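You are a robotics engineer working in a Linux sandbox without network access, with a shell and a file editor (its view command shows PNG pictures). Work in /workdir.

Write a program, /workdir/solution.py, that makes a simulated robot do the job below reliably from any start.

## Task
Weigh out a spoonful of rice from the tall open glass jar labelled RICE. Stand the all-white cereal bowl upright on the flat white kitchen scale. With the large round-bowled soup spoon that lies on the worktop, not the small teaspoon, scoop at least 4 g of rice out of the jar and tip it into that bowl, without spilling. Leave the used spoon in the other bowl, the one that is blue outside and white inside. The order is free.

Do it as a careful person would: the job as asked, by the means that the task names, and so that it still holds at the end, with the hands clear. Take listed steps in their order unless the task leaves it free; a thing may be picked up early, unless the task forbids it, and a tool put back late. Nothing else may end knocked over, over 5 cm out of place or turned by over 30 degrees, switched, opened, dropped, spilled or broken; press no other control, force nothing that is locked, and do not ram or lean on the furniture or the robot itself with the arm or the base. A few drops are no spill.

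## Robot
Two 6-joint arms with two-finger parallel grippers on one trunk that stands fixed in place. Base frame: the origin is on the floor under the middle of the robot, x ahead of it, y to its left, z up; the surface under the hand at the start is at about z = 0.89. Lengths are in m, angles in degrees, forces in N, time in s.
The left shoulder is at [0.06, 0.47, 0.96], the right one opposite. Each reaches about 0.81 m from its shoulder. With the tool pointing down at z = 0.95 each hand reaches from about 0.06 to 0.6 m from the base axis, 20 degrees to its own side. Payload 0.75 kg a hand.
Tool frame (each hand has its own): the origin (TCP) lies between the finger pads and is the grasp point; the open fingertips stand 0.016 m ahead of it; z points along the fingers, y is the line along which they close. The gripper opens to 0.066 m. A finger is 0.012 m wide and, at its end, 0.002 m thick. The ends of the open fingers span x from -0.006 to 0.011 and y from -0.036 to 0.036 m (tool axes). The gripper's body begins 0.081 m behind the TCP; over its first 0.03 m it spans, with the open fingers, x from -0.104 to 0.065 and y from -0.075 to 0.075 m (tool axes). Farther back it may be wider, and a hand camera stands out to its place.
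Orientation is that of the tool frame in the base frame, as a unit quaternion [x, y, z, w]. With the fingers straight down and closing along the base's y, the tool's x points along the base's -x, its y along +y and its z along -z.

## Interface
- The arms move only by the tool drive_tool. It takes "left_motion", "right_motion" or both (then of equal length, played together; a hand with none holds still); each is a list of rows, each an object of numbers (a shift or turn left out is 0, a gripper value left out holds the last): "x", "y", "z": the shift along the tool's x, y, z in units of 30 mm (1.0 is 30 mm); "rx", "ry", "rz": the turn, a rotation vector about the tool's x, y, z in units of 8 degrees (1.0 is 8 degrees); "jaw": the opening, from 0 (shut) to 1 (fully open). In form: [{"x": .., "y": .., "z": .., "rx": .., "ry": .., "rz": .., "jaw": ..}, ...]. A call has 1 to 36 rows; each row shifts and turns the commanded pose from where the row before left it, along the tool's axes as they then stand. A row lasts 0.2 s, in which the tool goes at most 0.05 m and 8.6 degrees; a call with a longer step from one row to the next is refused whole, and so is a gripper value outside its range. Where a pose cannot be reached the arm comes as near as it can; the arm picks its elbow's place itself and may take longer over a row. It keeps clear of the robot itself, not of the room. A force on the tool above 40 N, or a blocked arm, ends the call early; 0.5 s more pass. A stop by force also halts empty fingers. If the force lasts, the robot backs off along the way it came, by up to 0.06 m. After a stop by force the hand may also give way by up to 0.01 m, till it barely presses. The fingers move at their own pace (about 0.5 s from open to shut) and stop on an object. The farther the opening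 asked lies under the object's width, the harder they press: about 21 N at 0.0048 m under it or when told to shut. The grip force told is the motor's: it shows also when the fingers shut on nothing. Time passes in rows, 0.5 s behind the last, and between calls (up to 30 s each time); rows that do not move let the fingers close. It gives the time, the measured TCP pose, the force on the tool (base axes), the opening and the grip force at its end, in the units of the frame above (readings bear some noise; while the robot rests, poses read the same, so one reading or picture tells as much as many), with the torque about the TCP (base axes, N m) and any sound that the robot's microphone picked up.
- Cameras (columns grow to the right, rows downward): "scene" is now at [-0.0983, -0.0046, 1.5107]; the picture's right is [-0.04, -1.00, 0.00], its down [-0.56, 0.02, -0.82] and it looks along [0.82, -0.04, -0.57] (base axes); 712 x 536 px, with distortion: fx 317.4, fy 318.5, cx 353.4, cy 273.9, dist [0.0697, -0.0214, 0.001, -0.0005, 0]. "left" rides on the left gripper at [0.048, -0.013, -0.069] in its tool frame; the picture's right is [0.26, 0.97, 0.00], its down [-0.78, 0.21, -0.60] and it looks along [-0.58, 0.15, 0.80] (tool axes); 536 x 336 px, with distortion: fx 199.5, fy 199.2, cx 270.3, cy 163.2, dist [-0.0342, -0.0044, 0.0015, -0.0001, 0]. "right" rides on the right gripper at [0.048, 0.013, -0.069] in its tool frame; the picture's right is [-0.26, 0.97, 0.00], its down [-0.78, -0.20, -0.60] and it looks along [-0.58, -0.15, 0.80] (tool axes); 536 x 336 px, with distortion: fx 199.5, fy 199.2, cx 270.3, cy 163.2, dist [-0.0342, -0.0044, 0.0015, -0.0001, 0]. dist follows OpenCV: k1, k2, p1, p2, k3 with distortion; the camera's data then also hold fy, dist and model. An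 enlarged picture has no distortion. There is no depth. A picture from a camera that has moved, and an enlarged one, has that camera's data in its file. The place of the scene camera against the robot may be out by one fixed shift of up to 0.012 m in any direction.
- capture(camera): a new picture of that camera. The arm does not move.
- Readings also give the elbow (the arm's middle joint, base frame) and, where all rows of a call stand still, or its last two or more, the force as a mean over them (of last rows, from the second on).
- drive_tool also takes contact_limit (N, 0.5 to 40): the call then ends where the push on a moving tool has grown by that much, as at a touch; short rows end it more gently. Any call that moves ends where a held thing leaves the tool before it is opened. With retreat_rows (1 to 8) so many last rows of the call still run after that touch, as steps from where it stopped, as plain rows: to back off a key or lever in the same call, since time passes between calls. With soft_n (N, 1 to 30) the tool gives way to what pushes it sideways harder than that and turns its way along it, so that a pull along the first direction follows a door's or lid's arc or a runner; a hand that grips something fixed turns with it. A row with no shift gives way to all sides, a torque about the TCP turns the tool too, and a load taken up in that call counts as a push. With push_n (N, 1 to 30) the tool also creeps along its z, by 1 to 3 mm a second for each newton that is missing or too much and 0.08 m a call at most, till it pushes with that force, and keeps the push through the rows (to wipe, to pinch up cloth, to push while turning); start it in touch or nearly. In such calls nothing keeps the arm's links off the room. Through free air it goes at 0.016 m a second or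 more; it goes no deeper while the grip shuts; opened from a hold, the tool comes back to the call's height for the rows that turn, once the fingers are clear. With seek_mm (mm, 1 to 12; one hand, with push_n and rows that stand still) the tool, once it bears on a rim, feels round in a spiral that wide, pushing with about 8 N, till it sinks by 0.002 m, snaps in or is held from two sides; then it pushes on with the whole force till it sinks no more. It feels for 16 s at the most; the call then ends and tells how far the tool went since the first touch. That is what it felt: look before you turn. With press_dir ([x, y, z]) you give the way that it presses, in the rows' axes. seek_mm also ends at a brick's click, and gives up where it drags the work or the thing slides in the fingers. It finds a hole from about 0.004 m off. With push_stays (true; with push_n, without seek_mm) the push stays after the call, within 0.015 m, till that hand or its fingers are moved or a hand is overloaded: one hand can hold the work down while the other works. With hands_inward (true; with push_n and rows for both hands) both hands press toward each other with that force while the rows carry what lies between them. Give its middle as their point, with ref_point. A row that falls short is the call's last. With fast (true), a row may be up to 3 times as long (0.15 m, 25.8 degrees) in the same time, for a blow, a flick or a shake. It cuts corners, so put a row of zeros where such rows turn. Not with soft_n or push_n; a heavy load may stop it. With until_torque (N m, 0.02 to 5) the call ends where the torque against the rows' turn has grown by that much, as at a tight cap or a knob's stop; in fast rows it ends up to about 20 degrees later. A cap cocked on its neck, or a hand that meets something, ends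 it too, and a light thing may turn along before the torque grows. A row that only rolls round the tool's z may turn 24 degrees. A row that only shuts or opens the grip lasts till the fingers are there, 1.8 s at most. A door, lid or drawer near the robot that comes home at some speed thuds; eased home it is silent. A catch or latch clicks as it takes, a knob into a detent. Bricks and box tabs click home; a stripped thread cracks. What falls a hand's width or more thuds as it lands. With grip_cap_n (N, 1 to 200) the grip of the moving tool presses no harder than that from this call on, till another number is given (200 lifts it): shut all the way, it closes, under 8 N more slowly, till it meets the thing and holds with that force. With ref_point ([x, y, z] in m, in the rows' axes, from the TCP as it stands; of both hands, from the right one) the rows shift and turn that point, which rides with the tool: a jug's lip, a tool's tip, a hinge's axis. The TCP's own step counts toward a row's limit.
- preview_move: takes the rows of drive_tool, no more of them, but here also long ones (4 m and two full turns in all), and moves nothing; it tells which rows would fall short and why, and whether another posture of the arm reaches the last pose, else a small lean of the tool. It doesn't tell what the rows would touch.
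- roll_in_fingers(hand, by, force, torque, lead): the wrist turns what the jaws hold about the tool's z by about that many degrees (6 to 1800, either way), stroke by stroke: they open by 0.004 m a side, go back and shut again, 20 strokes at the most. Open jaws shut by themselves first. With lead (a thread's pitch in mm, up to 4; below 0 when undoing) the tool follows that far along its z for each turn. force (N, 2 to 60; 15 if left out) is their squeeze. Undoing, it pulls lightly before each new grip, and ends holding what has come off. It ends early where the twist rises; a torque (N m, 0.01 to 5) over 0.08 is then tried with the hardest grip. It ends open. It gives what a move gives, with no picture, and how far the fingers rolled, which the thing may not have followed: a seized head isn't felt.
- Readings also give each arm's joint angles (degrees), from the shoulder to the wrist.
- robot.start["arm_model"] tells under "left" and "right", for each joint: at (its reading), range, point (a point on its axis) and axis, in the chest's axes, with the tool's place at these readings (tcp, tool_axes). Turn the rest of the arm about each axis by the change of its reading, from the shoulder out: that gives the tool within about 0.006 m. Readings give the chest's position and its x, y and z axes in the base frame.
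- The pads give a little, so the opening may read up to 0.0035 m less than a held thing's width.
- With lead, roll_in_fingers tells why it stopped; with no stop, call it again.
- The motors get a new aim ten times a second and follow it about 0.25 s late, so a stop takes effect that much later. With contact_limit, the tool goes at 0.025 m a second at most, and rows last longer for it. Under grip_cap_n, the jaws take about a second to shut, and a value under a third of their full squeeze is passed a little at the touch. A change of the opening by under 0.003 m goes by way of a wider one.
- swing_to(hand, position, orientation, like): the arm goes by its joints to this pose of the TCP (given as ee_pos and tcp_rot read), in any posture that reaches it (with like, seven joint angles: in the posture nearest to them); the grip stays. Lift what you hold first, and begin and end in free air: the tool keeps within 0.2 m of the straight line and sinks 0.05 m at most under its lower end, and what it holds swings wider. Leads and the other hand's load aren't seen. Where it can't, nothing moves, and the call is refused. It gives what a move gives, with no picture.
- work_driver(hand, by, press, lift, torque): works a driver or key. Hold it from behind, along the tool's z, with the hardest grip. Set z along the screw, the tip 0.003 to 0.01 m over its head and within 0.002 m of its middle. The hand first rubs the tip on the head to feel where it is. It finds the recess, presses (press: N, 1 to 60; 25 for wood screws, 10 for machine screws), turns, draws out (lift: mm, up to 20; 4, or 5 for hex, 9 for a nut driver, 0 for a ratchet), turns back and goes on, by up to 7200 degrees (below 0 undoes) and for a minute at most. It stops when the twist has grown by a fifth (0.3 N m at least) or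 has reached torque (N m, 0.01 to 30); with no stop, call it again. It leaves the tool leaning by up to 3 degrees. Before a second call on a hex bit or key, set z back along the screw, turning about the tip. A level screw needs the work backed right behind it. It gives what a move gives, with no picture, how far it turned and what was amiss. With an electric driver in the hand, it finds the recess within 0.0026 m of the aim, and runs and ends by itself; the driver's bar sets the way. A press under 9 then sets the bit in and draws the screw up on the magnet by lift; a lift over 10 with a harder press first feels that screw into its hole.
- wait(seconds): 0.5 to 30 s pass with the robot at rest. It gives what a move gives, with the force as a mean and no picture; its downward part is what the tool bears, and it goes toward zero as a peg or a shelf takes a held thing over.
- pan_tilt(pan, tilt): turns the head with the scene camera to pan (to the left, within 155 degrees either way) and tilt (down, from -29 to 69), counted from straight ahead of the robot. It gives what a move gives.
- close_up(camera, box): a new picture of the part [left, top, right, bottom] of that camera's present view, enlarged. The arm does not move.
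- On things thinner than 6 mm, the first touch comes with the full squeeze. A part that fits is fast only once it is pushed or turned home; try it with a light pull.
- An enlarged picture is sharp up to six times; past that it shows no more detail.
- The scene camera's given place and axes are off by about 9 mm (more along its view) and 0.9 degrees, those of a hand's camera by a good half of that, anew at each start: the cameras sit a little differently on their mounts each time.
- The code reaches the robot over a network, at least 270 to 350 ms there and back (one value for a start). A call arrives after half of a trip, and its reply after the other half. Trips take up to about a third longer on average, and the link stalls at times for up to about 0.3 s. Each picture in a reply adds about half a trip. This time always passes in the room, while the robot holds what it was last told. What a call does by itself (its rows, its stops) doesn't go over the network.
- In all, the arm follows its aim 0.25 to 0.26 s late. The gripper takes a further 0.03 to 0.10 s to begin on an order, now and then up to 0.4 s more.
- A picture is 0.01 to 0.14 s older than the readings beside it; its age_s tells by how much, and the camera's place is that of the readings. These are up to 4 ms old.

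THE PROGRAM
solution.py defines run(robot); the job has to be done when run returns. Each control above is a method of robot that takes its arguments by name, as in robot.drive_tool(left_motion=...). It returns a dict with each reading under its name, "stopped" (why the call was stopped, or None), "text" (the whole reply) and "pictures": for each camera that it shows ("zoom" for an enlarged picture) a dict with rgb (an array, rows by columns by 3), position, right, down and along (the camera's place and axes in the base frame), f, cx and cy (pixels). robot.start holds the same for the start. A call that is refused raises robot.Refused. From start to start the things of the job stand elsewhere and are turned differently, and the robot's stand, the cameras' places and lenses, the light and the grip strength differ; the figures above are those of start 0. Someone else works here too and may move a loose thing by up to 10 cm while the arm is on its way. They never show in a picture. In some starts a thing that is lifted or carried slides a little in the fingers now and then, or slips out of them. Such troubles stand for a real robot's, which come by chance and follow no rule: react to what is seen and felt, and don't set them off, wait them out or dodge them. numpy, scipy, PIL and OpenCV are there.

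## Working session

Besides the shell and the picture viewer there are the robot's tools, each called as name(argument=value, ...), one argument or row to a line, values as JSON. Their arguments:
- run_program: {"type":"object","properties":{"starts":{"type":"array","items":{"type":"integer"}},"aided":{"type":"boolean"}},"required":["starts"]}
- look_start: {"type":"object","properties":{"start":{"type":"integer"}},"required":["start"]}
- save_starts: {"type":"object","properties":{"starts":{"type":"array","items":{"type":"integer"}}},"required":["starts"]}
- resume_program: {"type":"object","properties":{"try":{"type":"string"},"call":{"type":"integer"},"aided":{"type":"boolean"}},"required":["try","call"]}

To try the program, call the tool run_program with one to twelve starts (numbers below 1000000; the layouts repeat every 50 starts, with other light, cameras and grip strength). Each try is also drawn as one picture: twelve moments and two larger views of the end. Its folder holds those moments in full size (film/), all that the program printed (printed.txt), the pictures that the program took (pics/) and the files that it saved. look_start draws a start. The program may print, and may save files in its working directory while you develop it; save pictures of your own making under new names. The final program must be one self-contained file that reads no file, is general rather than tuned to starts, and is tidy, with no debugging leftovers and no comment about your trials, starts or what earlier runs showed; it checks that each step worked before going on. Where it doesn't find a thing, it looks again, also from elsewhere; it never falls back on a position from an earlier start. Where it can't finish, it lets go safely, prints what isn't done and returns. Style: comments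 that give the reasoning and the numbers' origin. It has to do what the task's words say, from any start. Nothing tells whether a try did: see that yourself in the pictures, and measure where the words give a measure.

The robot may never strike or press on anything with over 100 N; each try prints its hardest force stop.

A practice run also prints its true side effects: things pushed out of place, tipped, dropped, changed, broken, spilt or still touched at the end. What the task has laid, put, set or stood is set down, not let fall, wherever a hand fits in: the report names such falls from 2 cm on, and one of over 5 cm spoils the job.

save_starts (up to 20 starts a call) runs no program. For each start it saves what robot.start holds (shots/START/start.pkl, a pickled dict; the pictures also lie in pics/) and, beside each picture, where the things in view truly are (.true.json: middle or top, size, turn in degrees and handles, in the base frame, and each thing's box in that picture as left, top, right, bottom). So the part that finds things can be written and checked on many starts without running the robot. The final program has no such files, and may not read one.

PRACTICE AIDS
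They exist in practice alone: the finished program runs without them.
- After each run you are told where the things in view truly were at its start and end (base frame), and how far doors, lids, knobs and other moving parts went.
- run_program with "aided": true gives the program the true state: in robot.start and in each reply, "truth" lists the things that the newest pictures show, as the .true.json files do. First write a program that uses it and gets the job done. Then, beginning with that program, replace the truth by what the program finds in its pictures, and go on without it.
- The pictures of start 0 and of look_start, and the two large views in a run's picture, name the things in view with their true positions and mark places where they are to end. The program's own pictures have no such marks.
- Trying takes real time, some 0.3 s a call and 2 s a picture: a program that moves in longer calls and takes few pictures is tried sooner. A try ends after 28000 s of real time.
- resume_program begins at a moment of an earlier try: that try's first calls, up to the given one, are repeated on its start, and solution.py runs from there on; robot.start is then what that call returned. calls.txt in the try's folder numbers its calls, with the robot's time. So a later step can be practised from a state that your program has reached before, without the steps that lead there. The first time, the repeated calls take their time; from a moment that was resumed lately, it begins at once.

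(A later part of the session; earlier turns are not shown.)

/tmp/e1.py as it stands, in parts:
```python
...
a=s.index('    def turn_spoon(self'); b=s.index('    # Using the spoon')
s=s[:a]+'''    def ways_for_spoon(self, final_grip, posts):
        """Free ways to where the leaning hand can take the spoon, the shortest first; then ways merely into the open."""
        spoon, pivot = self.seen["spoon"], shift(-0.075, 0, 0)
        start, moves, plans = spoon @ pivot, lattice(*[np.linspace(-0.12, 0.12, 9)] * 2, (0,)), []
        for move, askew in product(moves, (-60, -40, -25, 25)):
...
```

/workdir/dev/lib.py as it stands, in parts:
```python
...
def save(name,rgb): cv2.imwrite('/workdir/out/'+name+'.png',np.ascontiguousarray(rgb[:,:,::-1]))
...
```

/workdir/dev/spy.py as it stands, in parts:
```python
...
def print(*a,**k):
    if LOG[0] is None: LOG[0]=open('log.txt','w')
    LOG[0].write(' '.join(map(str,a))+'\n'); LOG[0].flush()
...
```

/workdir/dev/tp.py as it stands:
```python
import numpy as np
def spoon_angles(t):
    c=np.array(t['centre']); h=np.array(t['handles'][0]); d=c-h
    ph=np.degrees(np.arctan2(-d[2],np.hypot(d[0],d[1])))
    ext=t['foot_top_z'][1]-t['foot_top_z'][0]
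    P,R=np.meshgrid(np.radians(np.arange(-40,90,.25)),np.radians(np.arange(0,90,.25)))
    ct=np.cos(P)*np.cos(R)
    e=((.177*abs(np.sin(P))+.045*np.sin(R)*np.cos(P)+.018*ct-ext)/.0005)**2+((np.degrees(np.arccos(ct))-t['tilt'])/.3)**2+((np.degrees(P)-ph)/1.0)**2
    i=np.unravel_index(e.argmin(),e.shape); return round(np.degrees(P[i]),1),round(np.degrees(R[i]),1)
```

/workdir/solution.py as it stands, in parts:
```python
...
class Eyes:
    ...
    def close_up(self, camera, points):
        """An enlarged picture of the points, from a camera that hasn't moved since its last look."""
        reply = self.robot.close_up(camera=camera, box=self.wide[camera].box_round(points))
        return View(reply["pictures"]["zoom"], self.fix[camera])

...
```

```bash
cd /workdir; cat dev/src/e_eyes.py dev/src/b_things.py
```

```text
# ------------------------------------------------------------ finding things

# turn, roll: how far it may be turned or lie on its side, either way; least: the
# support that a true find has; test: what tells it from other things of its shape.
Kind = namedtuple("Kind", "shape height turn roll least test")
KINDS = {
    "white bowl": Kind(bowl_shape, BOWL_HEIGHT, 0, 0, 0.40, lambda view, T: blueness(view, T) < 0.15),
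    "blue bowl": Kind(bowl_shape, BOWL_HEIGHT, 0, 0, 0.40, lambda view, T: blueness(view, T) > 0.15),
    "jar": Kind(jar_shape, RING_HEIGHT, 0, 0, 0.40, lambda view, T: graininess(view, T) > 0.1),
    "scale": Kind(scale_shape, SCALE_HEIGHT, 45, 0, 0.40, lambda view, T: True),
    "spoon": Kind(spoon_shape, DISH[2], 180, 18, 0.57, lambda view, T: darkness(view, T) < 0.72),
}
RIMS = {"jar": ring_shape, "white bowl": bowl_shape, "blue bowl": bowl_shape}
# Where things are looked for, as middle and half size: as far as both hands reach, or the left one.
WORKTOP, LEFT_WORKTOP = ((0.48, 0.0), (0.30, 0.62)), ((0.47, 0.3), (0.25, 0.33))


def around(shape, T, margin):
    """Points that enclose a thing's outline with a margin."""
    outline = apply(T, shape(apply(inv(T), (0, 0, 1.5)))[:, :3])
    return np.vstack([outline + margin * side for side in np.r_[np.eye(3), -np.eye(3)]])


class Eyes:
    """The cameras, and where the things were last seen."""

    def __init__(self, robot):
        self.robot = robot
        self.offset = np.zeros(3)  # from the scene camera's given place to its true one
        self.wide, self.seen = {}, {}
        self.forget_calibration()

    def forget_calibration(self):
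        self.fix = {"scene": shift(self.offset), "left": np.eye(4), "right": np.eye(4)}
        self.calibrated = False

    def move_camera(self, camera, by):
        self.fix[camera] = by @ self.fix[camera]
        self.wide[camera] = View(self.wide[camera].picture, self.fix[camera])

    def correct(self, error):
        """Shift the scene camera, and with it the second eye and, along the worktop, what they have seen."""
        self.offset = self.offset + error
        self.seen.update({name: shift(error[:2], 0) @ T for name, T in self.seen.items()})
        for camera in ("scene", "right") if self.calibrated else ("scene",):
            self.move_camera(camera, shift(error))

    def turn_head(self, pan, tilt):
        self.robot.pan_tilt(pan=pan, tilt=tilt)
        self.forget_calibration()

    def look(self, camera):
        self.wide[camera] = View(self.robot.capture(camera=camera)["pictures"][camera], self.fix[camera])
        return self.wide[camera]

    def close_up(self, camera, points):
        """An enlarged picture of the points, from a camera that hasn't moved since its last look."""
        reply = self.robot.close_up(camera=camera, box=self.wide[camera].box_round(points))
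        return View(reply["pictures"]["zoom"], self.fix[camera])

    def search(self, name, camera):
        """Look for a thing all over the worktop; tell whether it was found."""
        kind, wide = KINDS[name], self.wide[camera]
        z = TABLE + kind.height
        # How far that camera's axes may be off, and how much higher or lower a thing then seems to be.
        lean, rise = (2, 0) if camera == "scene" else (6, 0.03)
        middle, half = LEFT_WORKTOP if name == "spoon" else WORKTOP
        if name == "spoon" and camera == "scene":  # its handle is thinner than a pixel of the whole picture
            wide = self.close_up(camera, lattice(*np.c_[np.subtract(middle, half), np.add(middle, half)], (z,)))
        likely = fit([wide], kind.shape, shift(middle, z), (*half, rise, 0, 0, kind.turn),
                     coarse=0.007, fine=0.002, tries=30000 + 300 * lean * kind.turn)
        for _, rough in sorted(likely, key=lambda f: not kind.test(wide, f[1]))[:4]:
            view = self.close_up(camera, around(kind.shape, rough, 0.025))
            support, T = fit([view], kind.shape, rough, (0.03, 0.03, 0.03, lean + kind.roll, lean, min(kind.turn, 8)))[0]
            if support > kind.least and kind.test(view, T):
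                if (name, camera) == ("scale", "scene"):  # large enough to tell the camera's true height
                    self.correct(np.array([0, 0, z - T[2, 3]]))
                    T[2, 3] = z
                ray = place(T) - view.eye
                if camera == "scene":  # its tilt is sure enough for the thing's height to give the distance
                    ray *= (z - view.eye[2]) / ray[2]
                self.seen[name] = shift((view.eye + ray)[:2], z) @ rot("z", bearing(T[:2, 0]))
                return True
        return False

    def posts(self, but=()):
        """The things as upright cylinders to keep clear of."""
        posts = []
        for name, T in self.seen.items():
            if name in but or name == "spoon":
                continue
            if name == "scale":
                posts += [(*apply(T, (x, 0, 0))[:2], 0.1, T[2, 3]) for x in (-0.06, 0.025)]
            else:
                posts.append((*T[:2, 3], JAR_RADIUS, JAR_TOP) if name == "jar" else (*T[:2, 3], BOWL_RADIUS, T[2, 3]))
        return np.reshape(posts, (-1, 4))

    def clutter(self):
        """Posts for whatever else darkens the worktop near the spoon, taken to be as tall as a mug."""
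        view, spoon = self.wide["scene"], self.seen["spoon"]
        steps = np.arange(-0.4, 0.4, 0.015)
        cells = lattice(steps, steps, (TABLE,)) + place(spoon) * (1, 1, 0)
        cells = cells[cells[:, 0] > self.front_edge() + 0.04]  # the floor is dark too
        grey = view.sample(cv2.blur(view.rgb, (5, 5)), cells).mean(1)
        cells = cells[(0 < grey) & (grey < 0.5 * np.median(grey[norm(cells - place(spoon), axis=1) < 0.2]))]
        known = np.r_[self.posts(), [(*apply(spoon, (x, 0, 0))[:2], 0.02, TABLE) for x in np.linspace(0, -0.15, 6)]]
        for share in np.linspace(0, 0.3, 12):  # leave out what the known things hide
            cells = cells[distance_to(cells + share * (view.eye - cells), known) > 0.02]
        return np.c_[cells[:, :2], np.tile((0.01, TABLE + 0.1), (len(cells), 1))]

    def front_edge(self):
        """The worktop reaches at least as far forward as the scale that stands on it."""
        return apply(self.seen["scale"], (SCALE_FRONT, 0, 0))[0]

    def calibrate(self):
        """Make the scene camera and the right hand's camera agree, by the three rims that both see.

        The rims are level and of known size and height, which leaves only a common
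        shift and turn along the worktop open; the cameras' given poses settle that.
        """
        self.forget_calibration()
        cameras, names, sightings = ("scene", "right"), list(RIMS), []
        for c, camera in enumerate(cameras):
            eye, lean = self.look(camera).eye, (2, 7)[c]
            for n, name in enumerate(names):
                doubt = 0.03 + np.radians(lean) * norm(place(self.seen[name]) - eye)
                view = self.close_up(camera, around(RIMS[name], self.seen[name], doubt))
                spread = (doubt, doubt, doubt, lean, lean, 0)
                support, T = fit([view], RIMS[name], self.seen[name], spread, tries=60000)[0]
                if support > 0.35:
                    sightings.append((c, n, T))
        if len(sightings) < 2 * len(names):
            raise Setback("the two cameras don't both see the jar and the bowls")
        eyes = [self.wide[camera].eye for camera in cameras]

        def unpack(x):
            fixes = [shift(eye + p[:3]) @ rot(p[3:]) @ shift(-eye) for eye, p in zip(eyes, x[:12].reshape(2, 6))]
            return fixes, [shift(d, 0) @ self.seen[name] for name, d in zip(names, x[12:].reshape(-1, 2))]

        def misfits(x):
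            fixes, rims = unpack(x)
            out = [x[:12] / np.repeat([0.009, 0.9, 0.012, 4], 3)]  # how far each camera's pose tends to be off
            for c, n, T in sightings:
                miss, ray = apply(fixes[c], place(T)) - place(rims[n]), unit(place(T) - eyes[c])
                # A rim's direction is seen to 0.5 mm, its distance to 10 mm, its tilt to 1 degree.
                out += [(miss - 0.95 * ray * (miss @ ray)) / 0.0005, (fixes[c] @ T)[:2, 2] / np.radians(1)]
            return np.hstack(out)

        result = least_squares(misfits, np.zeros(12 + 2 * len(names)))
        if np.abs(result.fun).max() > 5:
            raise Setback("the two cameras disagree")
        fixes, rims = unpack(result.x)
        self.seen.update(zip(names, rims))
        for camera, fix in zip(cameras, fixes):
            self.move_camera(camera, fix)
        self.calibrated = True

    def spoon_at(self, name, shape, guesses, doubt):
        """The held spoon's pose over a rim, within doubt (m) of a guess, or None; the rim must still be in place."""
        rim = self.seen[name]
        points = np.vstack([around(RIMS[name], rim, 0.015)] + [around(shape, guess, doubt) for guess in guesses])
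        views = [self.close_up(camera, points) for camera in ("scene", "right")]
        support, T = fit(views, RIMS[name], rim, (0.015, 0.015, 0, 0, 0, 0), tries=1000)[0]
        if support < 0.4:
            raise Setback(f"the {name} is no longer where it was")
        self.seen[name] = T
        spread = doubt * np.array([1, 1, 1, 900, 400, 400])  # a spoon rolls more easily than it turns
        support = -1
        for guess in guesses:  # the first is the likeliest: another has to fit clearly better
            found = fit(views, shape, guess, spread, tries=40000)[0]
            if found[0] > support + 0.1:
                support, T = found
        # One camera alone doesn't tell its distance. Where rice is at stake, each has to show it well.
        both = name == "blue bowl" or min(view.shows(shape, T) for view in views) > 0.45
        return T if support > 0.4 and both else None

    def roll_between_fingers(self, guess):
        """How far the spoon between the left hand's open fingers is rolled against a guess.

        The dish is seen edge-on, and its rim is easily mistaken for the worktop's far edge.
        So only poses are tried in which the handle passes between the fingers.
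        """
        self.look("left")
        guess = guess @ shift(0, 0, -0.005)  # the fingertips have been eased off the worktop
        view = self.close_up("left", around(held_spoon_shape, guess, 0.012))
        support, T = fit([view], end_on_spoon_shape, guess, (0.014, 0.01, 0.01, 22, 6, 5), coarse=0.001, fine=0.0004,
                         tries=100000, pivot=(GRIP_X, 0, -0.004))[0]
        return roll_of(inv(guess) @ T) if support > 0.45 else 0.0

    def sees_spoon_near(self, guess):
        view = self.close_up("scene", around(spoon_shape, guess, 0.04))
        return fit([view], spoon_shape, guess, (0.025, 0.025, 0.02, 25, 10, 30), tries=60000)[0][0] > 0.4

    def read_scale(self, camera):
        """The grams on the display, or None."""
        self.look(camera)
        view = self.close_up(camera, around(display_shape, self.seen["scale"], 0.02))
        support, T = fit([view], display_shape, self.seen["scale"], (0.03, 0.03, 0.02, 0, 0, 4))[0]
        return grams_on(view, T) if support > 0.6 else None

# -------------------------------------------------------------- the things
# Sizes are measured on the things. A shape is a function of the eye's place in
# the thing's frame; it gives the edges seen from there as rows of a point and
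# a direction.

TABLE = 0.89

# Bowls: the origin is the middle of the rim.
BOWL_HEIGHT, BOWL_RADIUS = 0.061, 0.0641
BOWL_WALL = ((0.0650, 0), (0.0634, -0.010), (0.0590, -0.022), (0.0508, -0.036), (0.040, -0.047), (0.030, -0.054))

# Jar: its glass mouth is nearly invisible, so the origin is the middle of the
# wire ring round its neck. The rice lies 0.05 m under the mouth.
RING_HEIGHT, RING_RADIUS = 0.1425, 0.0363
MOUTH_OVER_RING, MOUTH_RADIUS = 0.0155, 0.0325
JAR_RADIUS, JAR_TOP = 0.045, TABLE + RING_HEIGHT + MOUTH_OVER_RING

# Scale: the origin is the middle of the pan; the display lies toward -x.
SCALE_HEIGHT, SCALE_FRONT, DISPLAY_X = 0.018, -0.128, -0.104

# Spoon: the origin is the middle of its dish at rim level, x points to the tip.
# The handle is given as x, z and half its width.
DISH = np.array([0.024, 0.0225, 0.0135])
HANDLE = np.array([(-0.025, 0.0010, 0.0034), (-0.034, 0.0023, 0.0026), (-0.044, 0.0033, 0.0026),
                   (-0.058, 0.0019, 0.0027), (-0.078, -0.0023, 0.0035), (-0.098, -0.0059, 0.0044),
                   (-0.115, -0.0101, 0.0054), (-0.132, -0.0121, 0.0059), (-0.147, -0.0111, 0.0048)])
# Where the fingertips take the handle. Farther back, the laden spoon sinks about a weak grip
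# (at -0.103 even the empty one needs 14 of its 21 N); farther forward, they meet the jar's mouth.
GRIP_X = -0.085
SPOON_POINTS = np.r_[lattice((-0.015, 0.02), (-0.018, 0.018), (-0.008,)), lattice((-0.05, -0.1, -0.15), (0,), (-0.01,))]


def ring(radius, z=0.0):
    a = np.linspace(0, 2 * np.pi, 48, endpoint=False)
    return np.c_[radius * np.cos(a), radius * np.sin(a), np.full(48, z)]


def line(points, step, closed=False):
    """Evenly spaced edge points along a line."""
    if closed:
        points = np.r_[points, points[:1]]
    s = np.r_[0, np.cumsum(norm(np.diff(points, axis=0), axis=1))]
    t = np.linspace(0, s[-1], round(s[-1] / step) + 2)
    p = np.column_stack([np.interp(t, s, column) for column in points.T])
    return np.c_[(p[1:] + p[:-1]) / 2, unit(np.diff(p, axis=0))]


def silhouette(points, eye, step):
    """The outline of a convex body."""
    ahead = unit(points.mean(0) - eye)
    right, down = np.linalg.svd(ahead[None])[2][1:]
    rays = points - eye
    flat = np.c_[rays @ right, rays @ down] / (rays @ ahead)[:, None]
    hull = cv2.convexHull(np.float32(1000 * flat), returnPoints=False)[:, 0]
    return line(points[hull], step, closed=True)


def strip(middle, eye, half_width, half_height):
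    """Both edges of a rod with an oval cross-section."""
    across = unit(np.cross(middle[:, :3] - eye, middle[:, 3:]))
    level = (across * unit(np.cross((0, 0, 1), middle[:, 3:]))).sum(1) ** 2
    half = np.sqrt(half_width ** 2 * level + half_height ** 2 * (1 - level))[:, None]
    return np.vstack([np.c_[middle[:, :3] + side * half * across, middle[:, 3:]] for side in (1, -1)])


def bowl_shape(eye):
    wall = silhouette(np.vstack([ring(r, z) for r, z in BOWL_WALL]), eye, 0.008)
    return np.r_[strip(line(ring(BOWL_RADIUS), 0.01, closed=True), eye, 0.0011, 0.0011), wall[wall[:, 2] < -0.004]]


def ring_shape(eye):
    return strip(line(ring(RING_RADIUS), 0.005, closed=True), eye, 0.0012, 0.0012)


def jar_shape(eye):
    """The ring, and the sides and foot of the rice under it."""
    rice = silhouette(np.r_[ring(0.042, -0.035), ring(0.042, 0.004 - RING_HEIGHT)], eye, 0.005)
    return np.r_[ring_shape(eye), rice[rice[:, 2] < -0.037]]


def display_shape(eye):
    """The display and the tare button beside it."""
    display = lattice((-0.012, 0.012), (-0.030, 0.030), (0,))[[0, 1, 3, 2]] + (DISPLAY_X, 0, 0)
    button = ring(0.009, 0.002) + (DISPLAY_X, -0.055, 0)
    return np.r_[line(display, 0.004, closed=True), line(button, 0.003, closed=True)]


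def scale_shape(eye):
    corners = np.vstack([ring(0.02) + c for c in lattice((SCALE_FRONT + 0.02, 0.072), (-0.065, 0.065), (-0.001,))])
    return np.r_[display_shape(eye), silhouette(corners, eye, 0.014)]


def spoon_shape(eye):
    dish = np.vstack([ring(np.sqrt(1 - k ** 1.3), -k) for k in (0, 0.2, 0.45, 0.7, 0.9, 0.99)]) * DISH
    outer, rim = silhouette(dish, eye, 0.004), line(dish[:48], 0.004, closed=True)
    inner = rim[norm(rim[:, None, :3] - outer[:, :3], axis=2).min(1) > 0.003]
    middle = line(np.insert(HANDLE[:, :2], 1, 0, axis=1), 0.005)
    sides = strip(middle, eye, np.interp(-middle[:, 0], -HANDLE[:, 0], HANDLE[:, 2]), 0.0012)
    end = line(ring(HANDLE[-1, 2])[14:35] + np.insert(HANDLE[-1, :2], 1, 0), 0.002)
    return np.r_[outer, inner, sides, end]


def held_spoon_shape(eye):
    """The part of the spoon that lies ahead of the fingers."""
    edges = spoon_shape(eye)
    return edges[edges[:, 0] > -0.072]


def laden_spoon_shape(eye):
    """The same without the dish's far rim, which the rice hides."""
    edges = held_spoon_shape(eye)
    return edges[(edges[:, 0] < -DISH[0]) | (edges[:, :2] @ unit(eye[:2]) > -0.002) | (edges[:, 2] < -0.002)]


def end_on_spoon_shape(eye):
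    """What shows clearly from behind the handle: the dish's two sides, and the handle where the fingers are."""
    edges = spoon_shape(eye)
    return edges[(np.abs(edges[:, 1]) > 0.008) | (np.abs(edges[:, 0] + 0.08) < 0.02)]
```

```bash
cd /workdir; python3 - <<'E'
from PIL import Image
d='runs/060_start3431/'
fs=['pics/208_zoom.png','pics/209_zoom.png','pics/226_zoom.png','pics/227_zoom.png','pics/250_zoom.png','pics/254_zoom.png']
W=Image.new('RGB',(1500,900))
for i,f in enumerate(fs):
    im=Image.open(d+f); im.thumbnail((500,450)); W.paste(im,(500*(i%3),450*(i//3)))
W.save('out/a.png')
E
cat dev/wrapper.py
```

```text
import sys; sys.path.insert(0,'/workdir/dev')
import spy
def run(robot): spy.run(robot)
```

View /workdir/out/a.png

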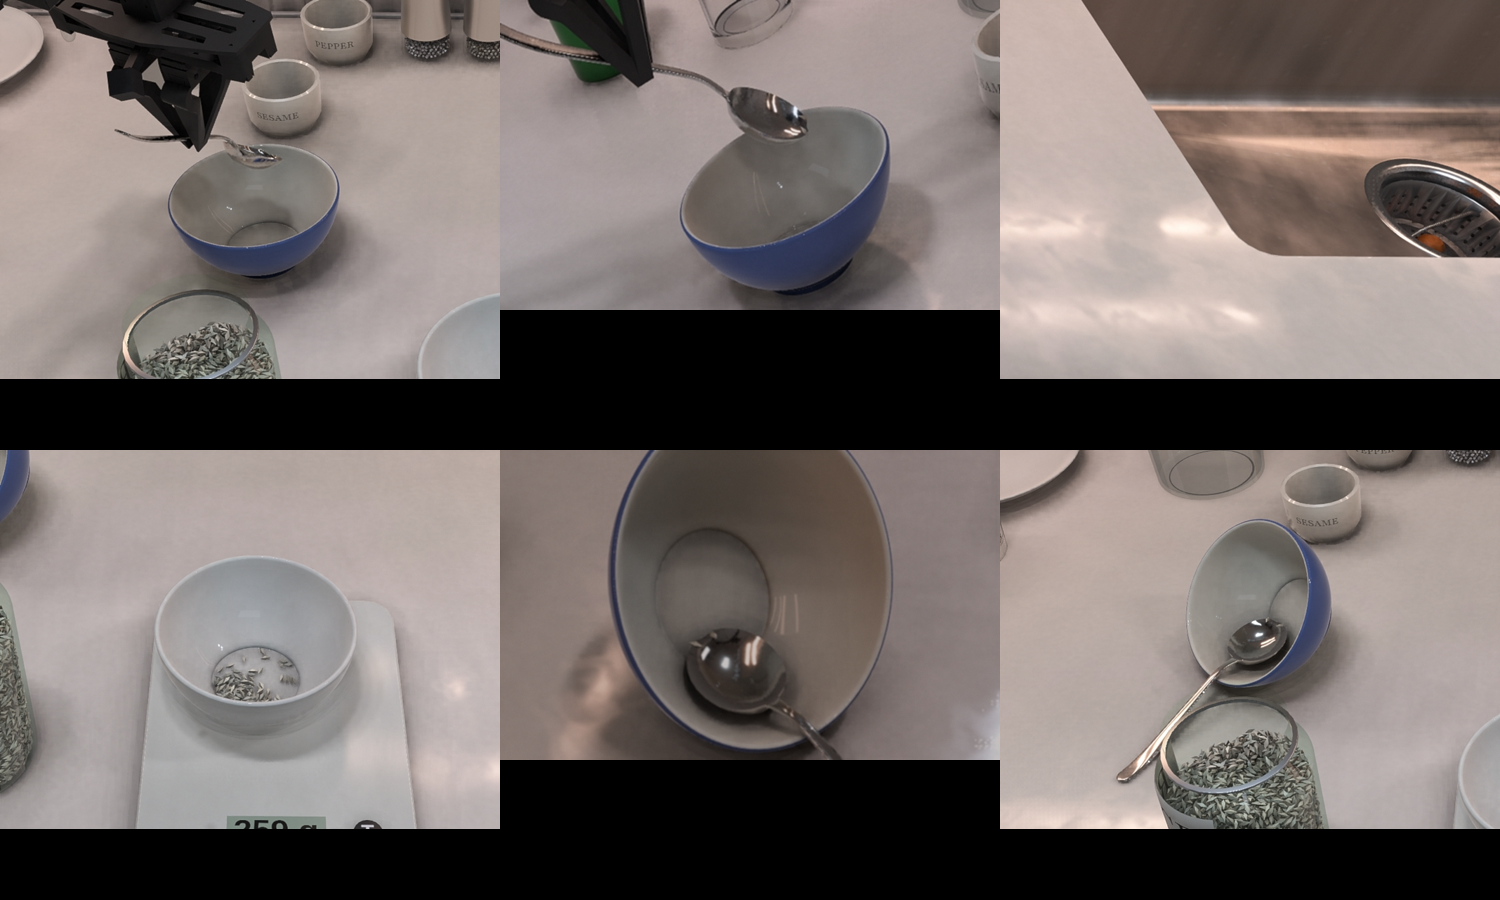

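```bash
cd /workdir/dev; cat spy.py; echo ------; cat probe2.py; echo -----; ls *.py; cat ed.py
```

```text
"""dev wrapper: logs calls, fits and errors against the truth"""
import sys,os,pickle,time,traceback
import numpy as np, cv2
import core
from core import *
from tp import spoon_angles
np.set_printoptions(precision=1,suppress=True,linewidth=220)
LOG=[None]
def print(*a,**k):
    if LOG[0] is None: LOG[0]=open('log.txt','w')
    LOG[0].write(' '.join(map(str,a))+'\n'); LOG[0].flush()
def both(*a):
    import builtins; builtins.print(*a); print('>>',*a)
def true_poses(truth):
    out={'bowl':[],'jar':[],'scale':[],'spoon':[]}
    for t in truth:
        n=t['name']
        if n=='cereal bowl': out['bowl'].append(shift(t['centre'])@shift(0,0,.030))
        if n=='rice jar': out['jar'].append(shift(t['centre'])@shift(0,0,.0635))
        if n=='kitchen scale pan': out['scale'].append(shift(t['top'])@rot('z',t['yaw']+90))
        if n=='soup spoon':
            p,r=spoon_angles(t)
            out['spoon']+=[shift(t['centre'])@rot('z',t['yaw'])@rot('y',p)@rot('x',s*r)@shift(.064,0,.0045) for s in (1,-1)]
    return out
GROUP=dict(bowl_shape='bowl',ring_shape='jar',jar_shape='jar',scale_shape='scale',display_shape='scale',spoon_shape='spoon',held_spoon_shape='spoon',laden_spoon_shape='spoon',end_on_spoon_shape='spoon')
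class Spy:
    def __init__(s,robot):
        s.r=robot; s.start=robot.start; s.Refused=robot.Refused; s.log=[]; s.truth=robot.start.get('truth',[]); s.n=0; s.t=0; s.last=robot.start
    def __getattr__(s,name):
        def f(**kw):
            s.n+=1
            try: r=getattr(s.r,name)(**kw)
            except s.Refused as e:
                print(f'  [{s.n}] {name} REFUSED {e}'); raise
            if 'truth' in r: s.truth=r['truth']
            s.t=r.get('t',s.t)
            for cam,p in (r.get('pictures') or {}).items(): p['cam']=kw.get('camera'); p['call']=s.n; p['truth']=r.get('truth')
            if 'left_ee_pos' in r: s.last=r
            who=[f.name for f in traceback.extract_stack() if f.filename.endswith('core.py')]
            s.log.append(dict(n=s.n,name=name,kw=kw,who=who,r={k:v for k,v in r.items() if k!='pictures'}))
            if name in('drive_tool','swing_to'):
                h=kw.get('hand') or ('left' if 'left_motion' in kw else 'right')
                print(f"  [{s.n}] t={s.t:.0f} {'/'.join(who[2:])} {h} {np.array(r[h+'_ee_pos'])*1000} q{np.round(np.delete(r[h+'_joint angles'],2))} F{np.array(r[h+'_ft_force'])} gap {r[h+'_finger_gap']*1000:.1f}",r['stopped'] or '', [l for l in r['text'].split('\n') if 'sound' in l.lower() or 'heard' in l.lower()] or '')
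            return r
        return f
def install(spy):
    os.makedirs('fits',exist_ok=True); real=core.fit; count=[0]
    def fit(views,shape,guess,spread,**kw):
        t=time.process_time(); res=real(views,shape,guess,spread,**kw); count[0]+=1
        who=[f.name for f in traceback.extract_stack() if f.filename.endswith('core.py')]
        name=shape.__name__; T=res[0][1]
        truth=sum([v.picture.get('truth') or [] for v in views],[])
        c=true_poses(truth).get(GROUP.get(name),[])
        G=min(c,key=lambda G:norm(place(G)-place(T))+1e-4*norm(turn_of(inv(G)@T))) if c else None
        err='' if G is None else f'err {(place(T)-place(G))*1000} rot {turn_of(inv(G)@T) if GROUP[name] in("spoon","scale") else np.degrees(T[:2,2])}'
        print(f"F{count[0]} {'/'.join(who[2:])} {name} {[v.picture.get('cam') for v in views]} sup {' '.join('%.2f'%r[0] for r in res[:4])} at {place(T)*1000} moved {(place(T)-place(guess))*1000} {err} {time.process_time()-t:.1f}s",flush=True)
        pics=[]
        for v in views:
            p=dict(v.picture); f=f"fits/p{p['call']:03d}.png"
            if not os.path.exists(f): cv2.imwrite(f,np.ascontiguousarray(p['rgb'][:,:,::-1]))
            p['rgb']=f; p['pose']=v.pose; pics.append(p)
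        pickle.dump(dict(pics=pics,shape=name,guess=guess,spread=spread,kw=kw,res=res,true=G,who=who),open(f'fits/{count[0]:03d}.pkl','wb'))
        return res
    core.fit=fit
    gr=core.grams_on
    def grams_on(*a):
        g=gr(*a); both('grams',g); return g
    core.grams_on=grams_on
    chk=core.Arm.check
    def check(arm,reply):
        spy.log[-1]['aim']=arm.aim.copy(); spy.log[-1]['side']=arm.side; return chk(arm,reply)
    core.Arm.check=check
def run(robot,body=None):
    spy=Spy(robot); install(spy); core.print=both
    try: (body or core.run)(spy)
    finally: pickle.dump(spy.log,open('log.pkl','wb'))
_cl=core.Eyes.clutter
def clutter(s):
    c=_cl(s); d=norm(c[:,:2]-s.seen['spoon'][:2,3],axis=1); print('CL front',round(s.front_edge(),3),np.round(c[np.argsort(d)[:6],:2]*1000).astype(int).tolist(),'minx',c[:,0].min(initial=9).round(3)); return c
core.Eyes.clutter=clutter
------
import numpy as np
def run(robot):
    s=robot.start
    print({k:s[k] for k in s if k.startswith('left_')})
    for c in('scene','right','left'):
        r=robot.capture(camera=c)
        print(c,[(t['centre'],t['yaw'],t.get('size')) for t in r['truth'] if 'soup' in t['name']])
    robot.close_up(camera='scene',box=[100,200,340,380])
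-----
aimlog.py
bg.py
bg2.py
bl.py
bo.py
cl.py
core.py
core_old.py
d1.py
d2.py
d3.py
d4.py
d5.py
dr.py
dv.py
e1.py
e_.py
ed.py
exp.py
eye2.py
f2.py
far.py
feas.py
fin.py
font.py
fr.py
ft.py
fv.py
gr.py
ho.py
ho2.py
ho3.py
hs.py
hs2.py
jp.py
lay.py
ld.py
ld2.py
lib.py
lint.py
m2.py
m3.py
m4.py
m5.py
m6.py
mem.py
mo.py
mock.py
mont.py
p1.py
p2.py
p3.py
p4.py
p5.py
p6.py
peek.py
pics.py
pl.py
pm.py
pm2.py
po.py
probe2.py
rl.py
ro.py
rv.py
rv2.py
rv3.py
rv4.py
rv5.py
s1.py
s2.py
sk.py
sl.py
sp.py
spy.py
st.py
t1.py
t2.py
t3.py
t4.py
t5.py
t6.py
tb.py
tp.py
v_.py
vars.py
vis.py
wrapper.py
x1.py
x2.py
xp.py
A,B,C,D,E,J=('/workdir/dev/src/'+n for n in('a_geom.py','b_things.py','c_vision.py','d_arm.py','e_eyes.py','f_job.py'))
def sub(fn,a,b):
    s=open(fn).read(); assert s.count(a)==1,(fn,s.count(a),a); open(fn,'w').write(s.replace(a,b))
def part(fn,a,z,b):
    """replace from a up to (not including) z"""
    s=open(fn).read(); assert s.count(a)==1,(fn,s.count(a),a); i=s.index(a); j=len(s) if z is None else s.index(z,i+1); open(fn,'w').write(s[:i]+b+s[j:])
```

```bash
cd /workdir; cat > dev/probe3.py <<'E'
import numpy as np
def run(robot):
    s=robot.start
    print({k:s[k] for k in s if k.startswith('left_')})
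    for c in('scene','right','left'):
        r=robot.capture(camera=c)
        if c=='scene': print(c,[(t['name'],t['centre'],t['yaw'],t.get('size')) for t in r['truth'] if 'soup' in t['name'] or 'cereal' in t['name']])
    robot.close_up(camera='scene',box=[220,150,340,240])
E
cp dev/probe3.py solution.py
```

```text
(no output)
```

resume_program(
  try="060_start3431",
  call=183,
  aided=true,
)

```text
start 3431: the program ran to its end; ended at 318 s after 4 calls; force stops 0; side effects: bowl is still touched; cutlery tray soup spoon8 is still touched; picture: runs/061_start3431/film.png
truly, at the start (base frame, m): cereal bowl middle [0.395, -0.429, 0.921], turned -147.0 degrees; kitchen scale pan top [0.378, -0.02, 0.908], turned -90.0 degrees; soup spoon middle [0.387, 0.371, 0.899], turned -38.0 degrees; rice jar middle [0.346, 0.181, 0.969], turned -148.0 degrees; cereal bowl middle [0.576, 0.198, 0.921], turned 103.0 degrees; kitchen scale tare button middle [0.274, -0.075, 0.909], slid to -0.0 (shut 0.0, open 0.002); kitchen scale middle [0.36, -0.02, 0.899], turned -90.0 degrees
truly, at the end (base frame, m): cereal bowl middle [0.386, -0.007, 0.939], turned -97.0 degrees; kitchen scale pan top [0.378, -0.02, 0.908], turned -90.0 degrees; soup spoon middle [0.542, 0.245, 0.952], turned -29.0 degrees; rice jar middle [0.346, 0.181, 0.969], turned -148.0 degrees; cereal bowl middle [0.576, 0.199, 0.921], turned 103.0 degrees; sesame pinch pot middle [0.76, 0.21, 0.913], turned -90.0 degrees; cutlery drawer middle [0.501, 0.378, 0.75], slid to 0.0 (shut 0.0, open 0.42); tumbler middle [0.71, 0.52, 0.936], turned -90.0 degrees; measuring jug middle [0.85, 0.35, 0.962], turned 90.0 degrees; kitchen scale middle [0.36, -0.02, 0.899], turned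 -90.0 degrees; kitchen scale tare button middle [0.274, -0.075, 0.909], slid to -0.0 (shut 0.0, open 0.002); pepper pinch pot middle [0.88, 0.175, 0.913], turned -90.0 degrees; cotton glove middle [0.735, -0.284, 1.342]; mug middle [0.61, 0.602, 0.937], turned -90.0 degrees; wooden spatula middle [0.745, -0.145, 1.285], turned -38.0 degrees; palm scrubber middle [0.736, -0.182, 1.36], turned -150.0 degrees
truly, parts that move: kitchen scale tare button slides from 0 (shut) to 2 (open) mm: -0 at the start, -0 to -0 on the way, -0 at the end; cutlery drawer slides from 0 (shut) to 420 (open) mm: 0 at the start, 0 to 0 on the way, 0 at the end; cloth drawer slides from 0 (shut) to 420 (open) mm: 0 at the start, 0 to 0 on the way, 0 at the end
{'left_ee_pos': [0.5358, 0.2472, 0.9698], 'left_tcp_rot': [0.256, 0.955, -0.055, 0.14], 'left_ft_force': [9.8, -3.5, 14.6], 'left_ft_torque': [0.02, 0.57, -0.16], 'left_finger_gap': 0.0067, 'left_finger_force': 29.0, 'left_joint angles': [23.7, 23.0, 0.0, 77.1, 4.3, 63.1, -7.8], 'left_elbow': [0.2184, 0.4, 1.2136]}
scene [('cereal bowl', [0.386, -0.007, 0.939], -97.0, [0.13, 0.128, 0.062]), ('soup spoon', [0.542, 0.245, 0.952], -29.0, [0.177, 0.045, 0.018]), ('cereal bowl', [0.576, 0.199, 0.921], 103.0, [0.13, 0.128, 0.062])]
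```

```bash
cd /workdir; cp dev/core.py solution.py; ls runs/061_start3431/pics | tail; python3 - <<'E'
from PIL import Image
import glob
fs=sorted(glob.glob('runs/061_start3431/pics/*.png'))[-3:]
W=Image.new('RGB',(1400,700))
im=Image.open(fs[2]); W.paste(im,(0,0))
W.paste(Image.open(fs[0]),(800,0)); W.paste(Image.open(fs[1]),(800,345))
W.save('out/a.png')
E
```

```text
221_scene.json
221_scene.png
222_right.json
222_right.png
223_left.json
223_left.png
224_zoom.json
224_zoom.png
```

View /workdir/out/a.png

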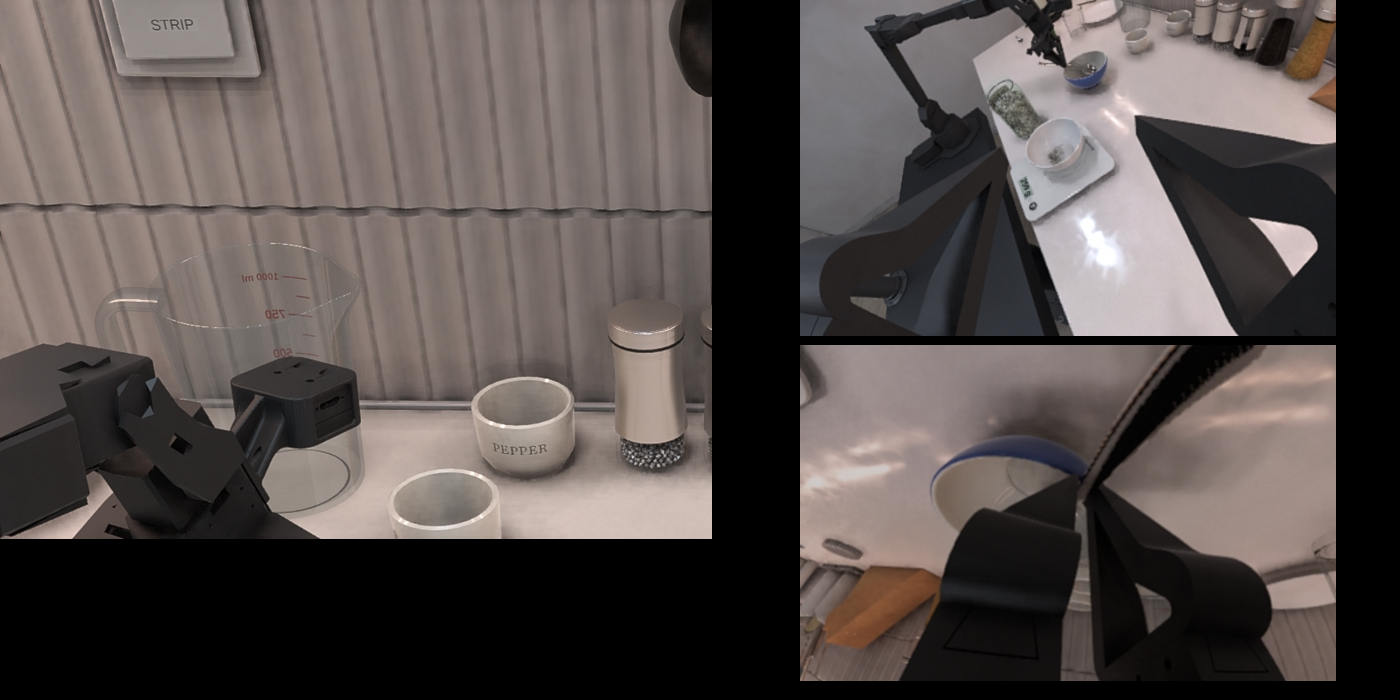

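```bash
cd /workdir; cat dev/src/c_vision.py | sed -n 1,150p; ls runs/060_start3431/pics | grep png | awk -F_ '$1>=100 && $1<=210' | tr '\n' ' '; echo; awk '{printf "%s:%s ", $1, $4}' runs/060_start3431/calls.txt | cut -c1200-2600; cat runs/060_start3431/pics/208_zoom.json
```

```text
# ------------------------------------------------------------------ seeing

def slopes_of(rgb):
    """A picture's squared slope, over all colours, times the cosine and sine of twice its direction."""
    cos, sin = np.zeros((2, *rgb.shape[:2]), np.float32)
    for colour in cv2.split(rgb):
        colour = cv2.GaussianBlur(np.float32(colour), (0, 0), 1.2)
        gx, gy = (cv2.Sobel(colour, -1, *order, scale=1 / 8) for order in ((1, 0), (0, 1)))
        cos += (gx * gx - gy * gy) / 3
        sin += 2 * gx * gy / 3
    return cos, sin


def crests(power, angle):
    """Where the slope is steeper than one pixel uphill and downhill."""
    v, u = np.indices(power.shape, np.float32, sparse=True)
    return np.all([power >= cv2.remap(power, u + side * np.cos(angle), v + side * np.sin(angle), cv2.INTER_LINEAR)
                   for side in (1, -1)], axis=0)


def edges_of(rgb):
    """Thin edges, each as the cosine and sine of twice its direction.

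    Faint and strong edges count alike once they stand out of the grain, so
    the light doesn't matter. When they are blurred, edges that run all ways,
    as in the rice, cancel out.
    """
    cos, sin = slopes_of(rgb)
    power = np.hypot(cos, sin)
    crest = crests(power, np.arctan2(sin, cos) / 2)
    grain = 4 * np.sqrt(np.percentile(power, 30)) + 0.004 * cv2.GaussianBlur(rgb.mean(2, np.float32), (0, 0), 1.2) + 0.01
    weight = np.float32(crest / (power + grain ** 2))
    return cv2.merge([-cos * weight, -sin * weight])


class View:
    """One picture, free of distortion, with the camera's pose."""

    def __init__(self, picture, fix):
        self.picture = picture
        self.pose = shift(picture["position"])
        axes = np.c_[picture["right"], picture["down"], picture["along"]]
        self.pose[:3, :3] = Rotation.from_matrix(axes).as_matrix()
        self.pose = fix @ self.pose
        self.eye = place(self.pose)
        self.rgb = np.ascontiguousarray(picture["rgb"], np.uint8)
        self.f, self.centre = picture["f"], np.array([picture["cx"], picture["cy"]])
        self.lens = np.array([[self.f, 0, self.centre[0]], [0, picture.get("fy", self.f), self.centre[1]], [0, 0, 1]])
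        self.dist = np.array(picture.get("dist", np.zeros(5)), float)
        if self.dist.any():
            # Doubled in size too, so that both edges of a thin handle show.
            self.f, self.centre = 2 * self.f, 2 * self.centre
            plain = np.array([[self.f, 0, self.centre[0]], [0, self.f, self.centre[1]], [0, 0, 1]])
            size = (2 * self.rgb.shape[1], 2 * self.rgb.shape[0])
            maps = cv2.initUndistortRectifyMap(self.lens, self.dist, None, plain, size, cv2.CV_32FC1)
            self.rgb = cv2.remap(self.rgb, *maps, cv2.INTER_CUBIC, borderMode=cv2.BORDER_REPLICATE)
        self.edges = edges_of(self.rgb)

    def pixels(self, points):
        p = apply(inv(self.pose), points)
        return self.centre + self.f * p[..., :2] / np.maximum(p[..., 2:], 1e-3)

    def sample(self, image, points):
        return cv2.remap(image, np.float32(self.pixels(points)[None]), None, cv2.INTER_LINEAR)[0].astype(float)

    def box_round(self, points):
        """The part of the camera's own picture that holds these points."""
        uv = cv2.projectPoints(apply(inv(self.pose), points), np.zeros(3), np.zeros(3), self.lens, self.dist)[0][:, 0]
        size = np.array(np.shape(self.picture["rgb"])[1::-1])
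        half = size / 2 * np.clip((np.ptp(uv, axis=0) / size).max(), 1 / 6, 1)  # sharp up to six times
        middle = np.clip((uv.min(0) + uv.max(0)) / 2, half, size - half)
        return [int(v) for v in np.r_[middle - half, middle + half]]

    def trace(self, poses, edges):
        """Where a shape's edges lie at each pose, which way they run, and how far off they are."""
        local, edges = np.float32(inv(self.pose) @ poses), np.float32(edges)
        p = local[:, :3, :3] @ edges[:, :3].T + local[:, :3, 3:]
        d = local[:, :3, :3] @ edges[:, 3:].T
        depth = np.maximum(p[:, 2], 1e-3)
        x, y = p[:, 0] / depth, p[:, 1] / depth
        dx, dy = d[:, 0] - x * d[:, 2], d[:, 1] - y * d[:, 2]
        length = np.sqrt(dx * dx + dy * dy + 1e-12)
        return x, y, dx / length, dy / length, depth

    def support(self, poses, edges, blur):
        """For each pose, the share of the shape's edges that the picture shows within blur (m)."""
        x, y, dx, dy, depth = self.trace(poses, edges)
        pixels = blur * self.f / max(np.median(depth[:, 0]), 0.1)
        field = blurred_edges(self, 1.2 * 2 ** (max(0, round(2 * np.log2(pixels / 1.2))) / 2))  # in half octaves
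        e = cv2.remap(field, np.float32(self.f * x + self.centre[0]), np.float32(self.f * y + self.centre[1]),
                      cv2.INTER_LINEAR)
        return np.minimum((dx * dx - dy * dy) * e[..., 0] + 2 * dx * dy * e[..., 1], 1).mean(1)

    def shows(self, shape, T):
        return self.support(T[None], shape(apply(inv(T), self.eye)), 0.001)[0]


@lru_cache(maxsize=4)  # they are large, and a fit goes back only to the last few
def blurred_edges(view, sigma):
    """A view's edges blurred by so many pixels; a clean edge keeps the height 1."""
    return cv2.GaussianBlur(view.edges, (0, 0), sigma) * np.float32(np.sqrt(2 * np.pi) * sigma)


def fit(views, shape, guess, spread, coarse=0.004, fine=0.001, tries=15000, pivot=(0, 0, 0)):
    """The poses at which a shape fits the views, as (support, pose), the best first.

    spread bounds the search round the guess: three shifts and three turns about the
    pivot, in the guess's axes. Random poses are tried on blurred edges; the best of
    them then climb, each by itself, while the blur shrinks from coarse to fine.
    """
    spread = np.array(spread, float)

    def poses_of(steps):
        poses, turns = np.tile(guess, (len(steps), 1, 1)), Rotation.from_rotvec(steps[:, 3:], degrees=True).as_matrix()
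        poses[:, :3, 3] += (steps[:, :3] + pivot - turns @ pivot) @ guess[:3, :3].T
        poses[:, :3, :3] = guess[:3, :3] @ turns
        return poses

    def edges_at(step):
        return [shape(apply(inv(poses_of(step[None])[0]), view.eye)) for view in views]

    def rate(steps, edges, blur):
        parts = map(poses_of, np.array_split(steps, 1 + len(steps) // 4000))
        support = np.hstack([np.mean([v.support(p, e, blur) for v, e in zip(views, edges)], axis=0) for p in parts])
        return support - (np.abs(steps) > spread).any(1)

    def climb(steps, edges, blurs, brood):
        # Moves are drawn so that each of them shifts the outline by about the blur.
        tiny = np.repeat([1e-4, 0.05], 3)
        nudged, slopes = poses_of(steps[0] + np.r_[np.zeros((1, 6)), np.diag(tiny)]), []
        for view, e in zip(views, edges):
            x, y, dx, dy, depth = view.trace(nudged, e)
            slopes.append(((x[1:] - x[0]) * dy[0] - (y[1:] - y[0]) * dx[0]) * depth[0] * (spread / tiny)[:, None])
        slopes = np.hstack(slopes)
        for blur in blurs:
            root = np.linalg.cholesky(inv(slopes @ slopes.T / slopes.shape[1] / blur ** 2 + 9 * np.eye(6)))
            size = RNG.choice([0.15, 0.3, 0.6], (len(steps), brood, 1))
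            size[:, 0] = 0
            tried = steps[:, None] + size * (RNG.standard_normal((len(steps), brood, 6)) @ root.T) * spread
            support = rate(tried.reshape(-1, 6), edges, blur).reshape(len(steps), brood)
            steps = tried[np.arange(len(steps)), support.argmax(1)]
        return steps, support.max(1)

    def best_distinct(steps, support, count):
        steps = steps[np.argsort(-support)[:40 * count]]
        marks = np.c_[steps[:, :3], 0.05 * np.radians(steps[:, 3:])]
        chosen, left = [], np.arange(len(steps))
        while len(left) and len(chosen) < count:
            chosen.append(left[0])
            left = left[norm(marks[left] - marks[left[0]], axis=1) > 2 * coarse]
115_left.png 116_zoom.png 132_scene.png 133_zoom.png 134_scene.png 135_zoom.png 136_scene.png 137_zoom.png 138_scene.png 139_zoom.png 140_scene.png 141_zoom.png 144_scene.png 145_zoom.png 146_zoom.png 147_zoom.png 148_right.png 149_zoom.png 150_zoom.png 151_zoom.png 152_scene.png 153_zoom.png 154_zoom.png 157_left.png 160_left.png 169_left.png 170_zoom.png 179_zoom.png 180_zoom.png 185_zoom.png 186_zoom.png 189_zoom.png 190_zoom.png 194_zoom.png 195_zoom.png 197_zoom.png 198_zoom.png 205_scene.png 206_zoom.png 208_zoom.png 209_zoom.png 
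lose_up 99:drive_tool 100:drive_tool 101:drive_tool 102:drive_tool 103:drive_tool 104:drive_tool 105:wait 106:drive_tool 107:drive_tool 108:swing_to 109:swing_to 110:pan_tilt 111:capture 112:close_up 113:capture 114:close_up 115:capture 116:close_up 117:capture 118:close_up 119:capture 120:close_up 121:drive_tool 122:swing_to 123:capture 124:close_up 125:close_up 126:close_up 127:capture 128:close_up 129:close_up 130:close_up 131:capture 132:close_up 133:close_up 134:drive_tool 135:swing_to 136:capture 137:swing_to 138:capture 139:drive_tool 140:drive_tool 141:drive_tool 142:drive_tool 143:drive_tool 144:drive_tool 145:drive_tool 146:capture 147:close_up 148:drive_tool 149:drive_tool 150:drive_tool 151:drive_tool 152:drive_tool 153:drive_tool 154:drive_tool 155:close_up 156:close_up 157:drive_tool 158:drive_tool 159:drive_tool 160:close_up 161:close_up 162:drive_tool 163:drive_tool 164:close_up 165:close_up 166:drive_tool 167:drive_tool 168:close_up 169:close_up 170:drive_tool 171:close_up 172:close_up 173:drive_tool 174:drive_tool 175:drive_tool 176:drive_tool 177:capture 178:close_up 179:swing_to 180:close_up 181:close_up 182:drive_tool 183:drive_tool 184:drive_tool 185:drive_tool 186:drive_tool 187:drive_tool 188:drive_tool 189:swing_to 190:swing_to 191:pan_tilt 192:capture 193:close_up 194:capture 195:close_up 196:capture 197:close_up 198:close_up 199:close_up 200:close_up 2
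{"position": [-0.1048, -0.0002, 1.4969], "right": [-0.0015, -1.0, 0.0], "down": [-0.6682, 0.001, -0.744], "along": [0.744, -0.0012, -0.6682], "f": 1639.0, "cx": 747.3, "cy": 352.5, "age_s": 0.045}
```

```bash
cd /workdir; awk '{printf "%s:%s:%s ", $1, int($2), substr($4,1,5)}' runs/060_start3400/calls.txt | cut -c1-2300; echo; ls runs/060_start3400/pics | grep png | head -90 | tr '\n' ' '
```

```text
1:2:swing 2:4:swing 3:6:pan_t 4:6:captu 5:7:close 6:8:captu 7:9:close 8:10:captu 9:11:close 10:12:captu 11:13:close 12:15:drive 13:17:swing 14:18:captu 15:21:drive 16:23:drive 17:25:swing 18:26:swing 19:28:pan_t 20:28:captu 21:29:close 22:30:captu 23:32:close 24:32:captu 25:33:close 26:34:captu 27:35:close 28:38:drive 29:41:swing 30:41:captu 31:44:drive 32:45:captu 33:47:drive 34:49:drive 35:51:drive 36:54:drive 37:55:captu 38:56:close 39:57:drive 40:59:drive 41:62:drive 42:64:drive 43:67:drive 44:70:drive 45:72:drive 46:75:swing 47:75:captu 48:76:close 49:77:captu 50:77:close 51:81:drive 52:83:swing 53:84:captu 54:84:close 55:85:close 56:86:close 57:87:captu 58:88:close 59:89:close 60:90:close 61:92:captu 62:93:close 63:94:close 64:97:drive 65:99:swing 66:100:captu 67:103:drive 68:104:swing 69:105:captu 70:107:drive 71:108:drive 72:110:drive 73:111:drive 74:113:drive 75:116:drive 76:117:drive 77:119:drive 78:121:drive 79:122:drive 80:126:drive 81:129:drive 82:131:drive 83:134:drive 84:137:drive 85:139:drive 86:141:drive 87:144:swing 88:144:captu 89:145:close 90:147:close 91:149:drive 92:151:swing 93:152:captu 94:156:swing 95:156:captu 96:159:drive 97:160:drive 98:163:drive 99:166:drive 100:167:drive 101:169:drive 102:171:drive 103:172:drive 104:173:drive 105:176:drive 106:179:drive 107:180:drive 108:182:drive 109:184:drive 110:184:captu 111:185:close 112:187:drive 113:190:drive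 114:191:drive 115:193:drive 116:196:drive 117:202:drive 118:202:close 119:202:close 120:206:drive 121:209:swing 122:215:drive 123:217:pan_t 124:217:captu 125:219:close 126:220:captu 127:222:close 128:223:captu 129:224:close 130:225:captu 131:226:close 132:227:captu 133:228:close 134:230:drive 135:233:swing 136:233:captu 137:234:close 138:235:close 139:236:close 140:237:captu 141:238:close 142:239:close 143:240:close 144:247:drive 145:248:close 146:248:close 147:252:drive 148:254:swing 149:261:drive 150:262:pan_t 151:263:captu 152:264:close 153:265:captu 154:267:close 155:268:captu 156:269:close 157:270:captu 158:271:close 159:272:captu 160:273:close 161:275:drive 162:277:swing 163:278:captu 164:278:close 165:279:close 166:280:close 167:281:captu 168:282:close 169:283:close 170:284:close 171:291:drive 172:291:close 173:292:close 174:295:drive 175:298:swing 176:304:drive 177:306:pan_t 17

000_left.png 000_right.png 000_scene.png 005_scene.png 006_zoom.png 007_scene.png 008_zoom.png 009_scene.png 010_zoom.png 011_scene.png 012_zoom.png 016_right.png 023_scene.png 024_zoom.png 025_scene.png 026_zoom.png 027_scene.png 028_zoom.png 029_scene.png 030_zoom.png 034_right.png 036_right.png 043_scene.png 044_zoom.png 056_scene.png 057_zoom.png 058_scene.png 059_zoom.png 063_scene.png 064_zoom.png 065_zoom.png 066_zoom.png 067_right.png 068_zoom.png 069_zoom.png 071_zoom.png 072_scene.png 073_zoom.png 074_zoom.png 078_left.png 081_left.png 106_scene.png 107_zoom.png 108_zoom.png 111_left.png 114_left.png 132_left.png 133_zoom.png 142_zoom.png 143_zoom.png 149_scene.png 150_zoom.png 151_scene.png 152_zoom.png 153_scene.png 154_zoom.png 155_scene.png 156_zoom.png 157_scene.png 158_zoom.png 161_scene.png 162_zoom.png 163_zoom.png 164_zoom.png 165_right.png 166_zoom.png 167_zoom.png 168_zoom.png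 171_zoom.png 172_zoom.png 178_scene.png 179_zoom.png 180_scene.png 181_zoom.png 182_scene.png 183_zoom.png 184_scene.png 185_zoom.png 186_scene.png 187_zoom.png 190_scene.png 191_zoom.png 192_zoom.png 193_zoom.png 194_right.png 195_zoom.png 196_zoom.png 197_zoom.png 199_zoom.png 200_zoom.png 
```

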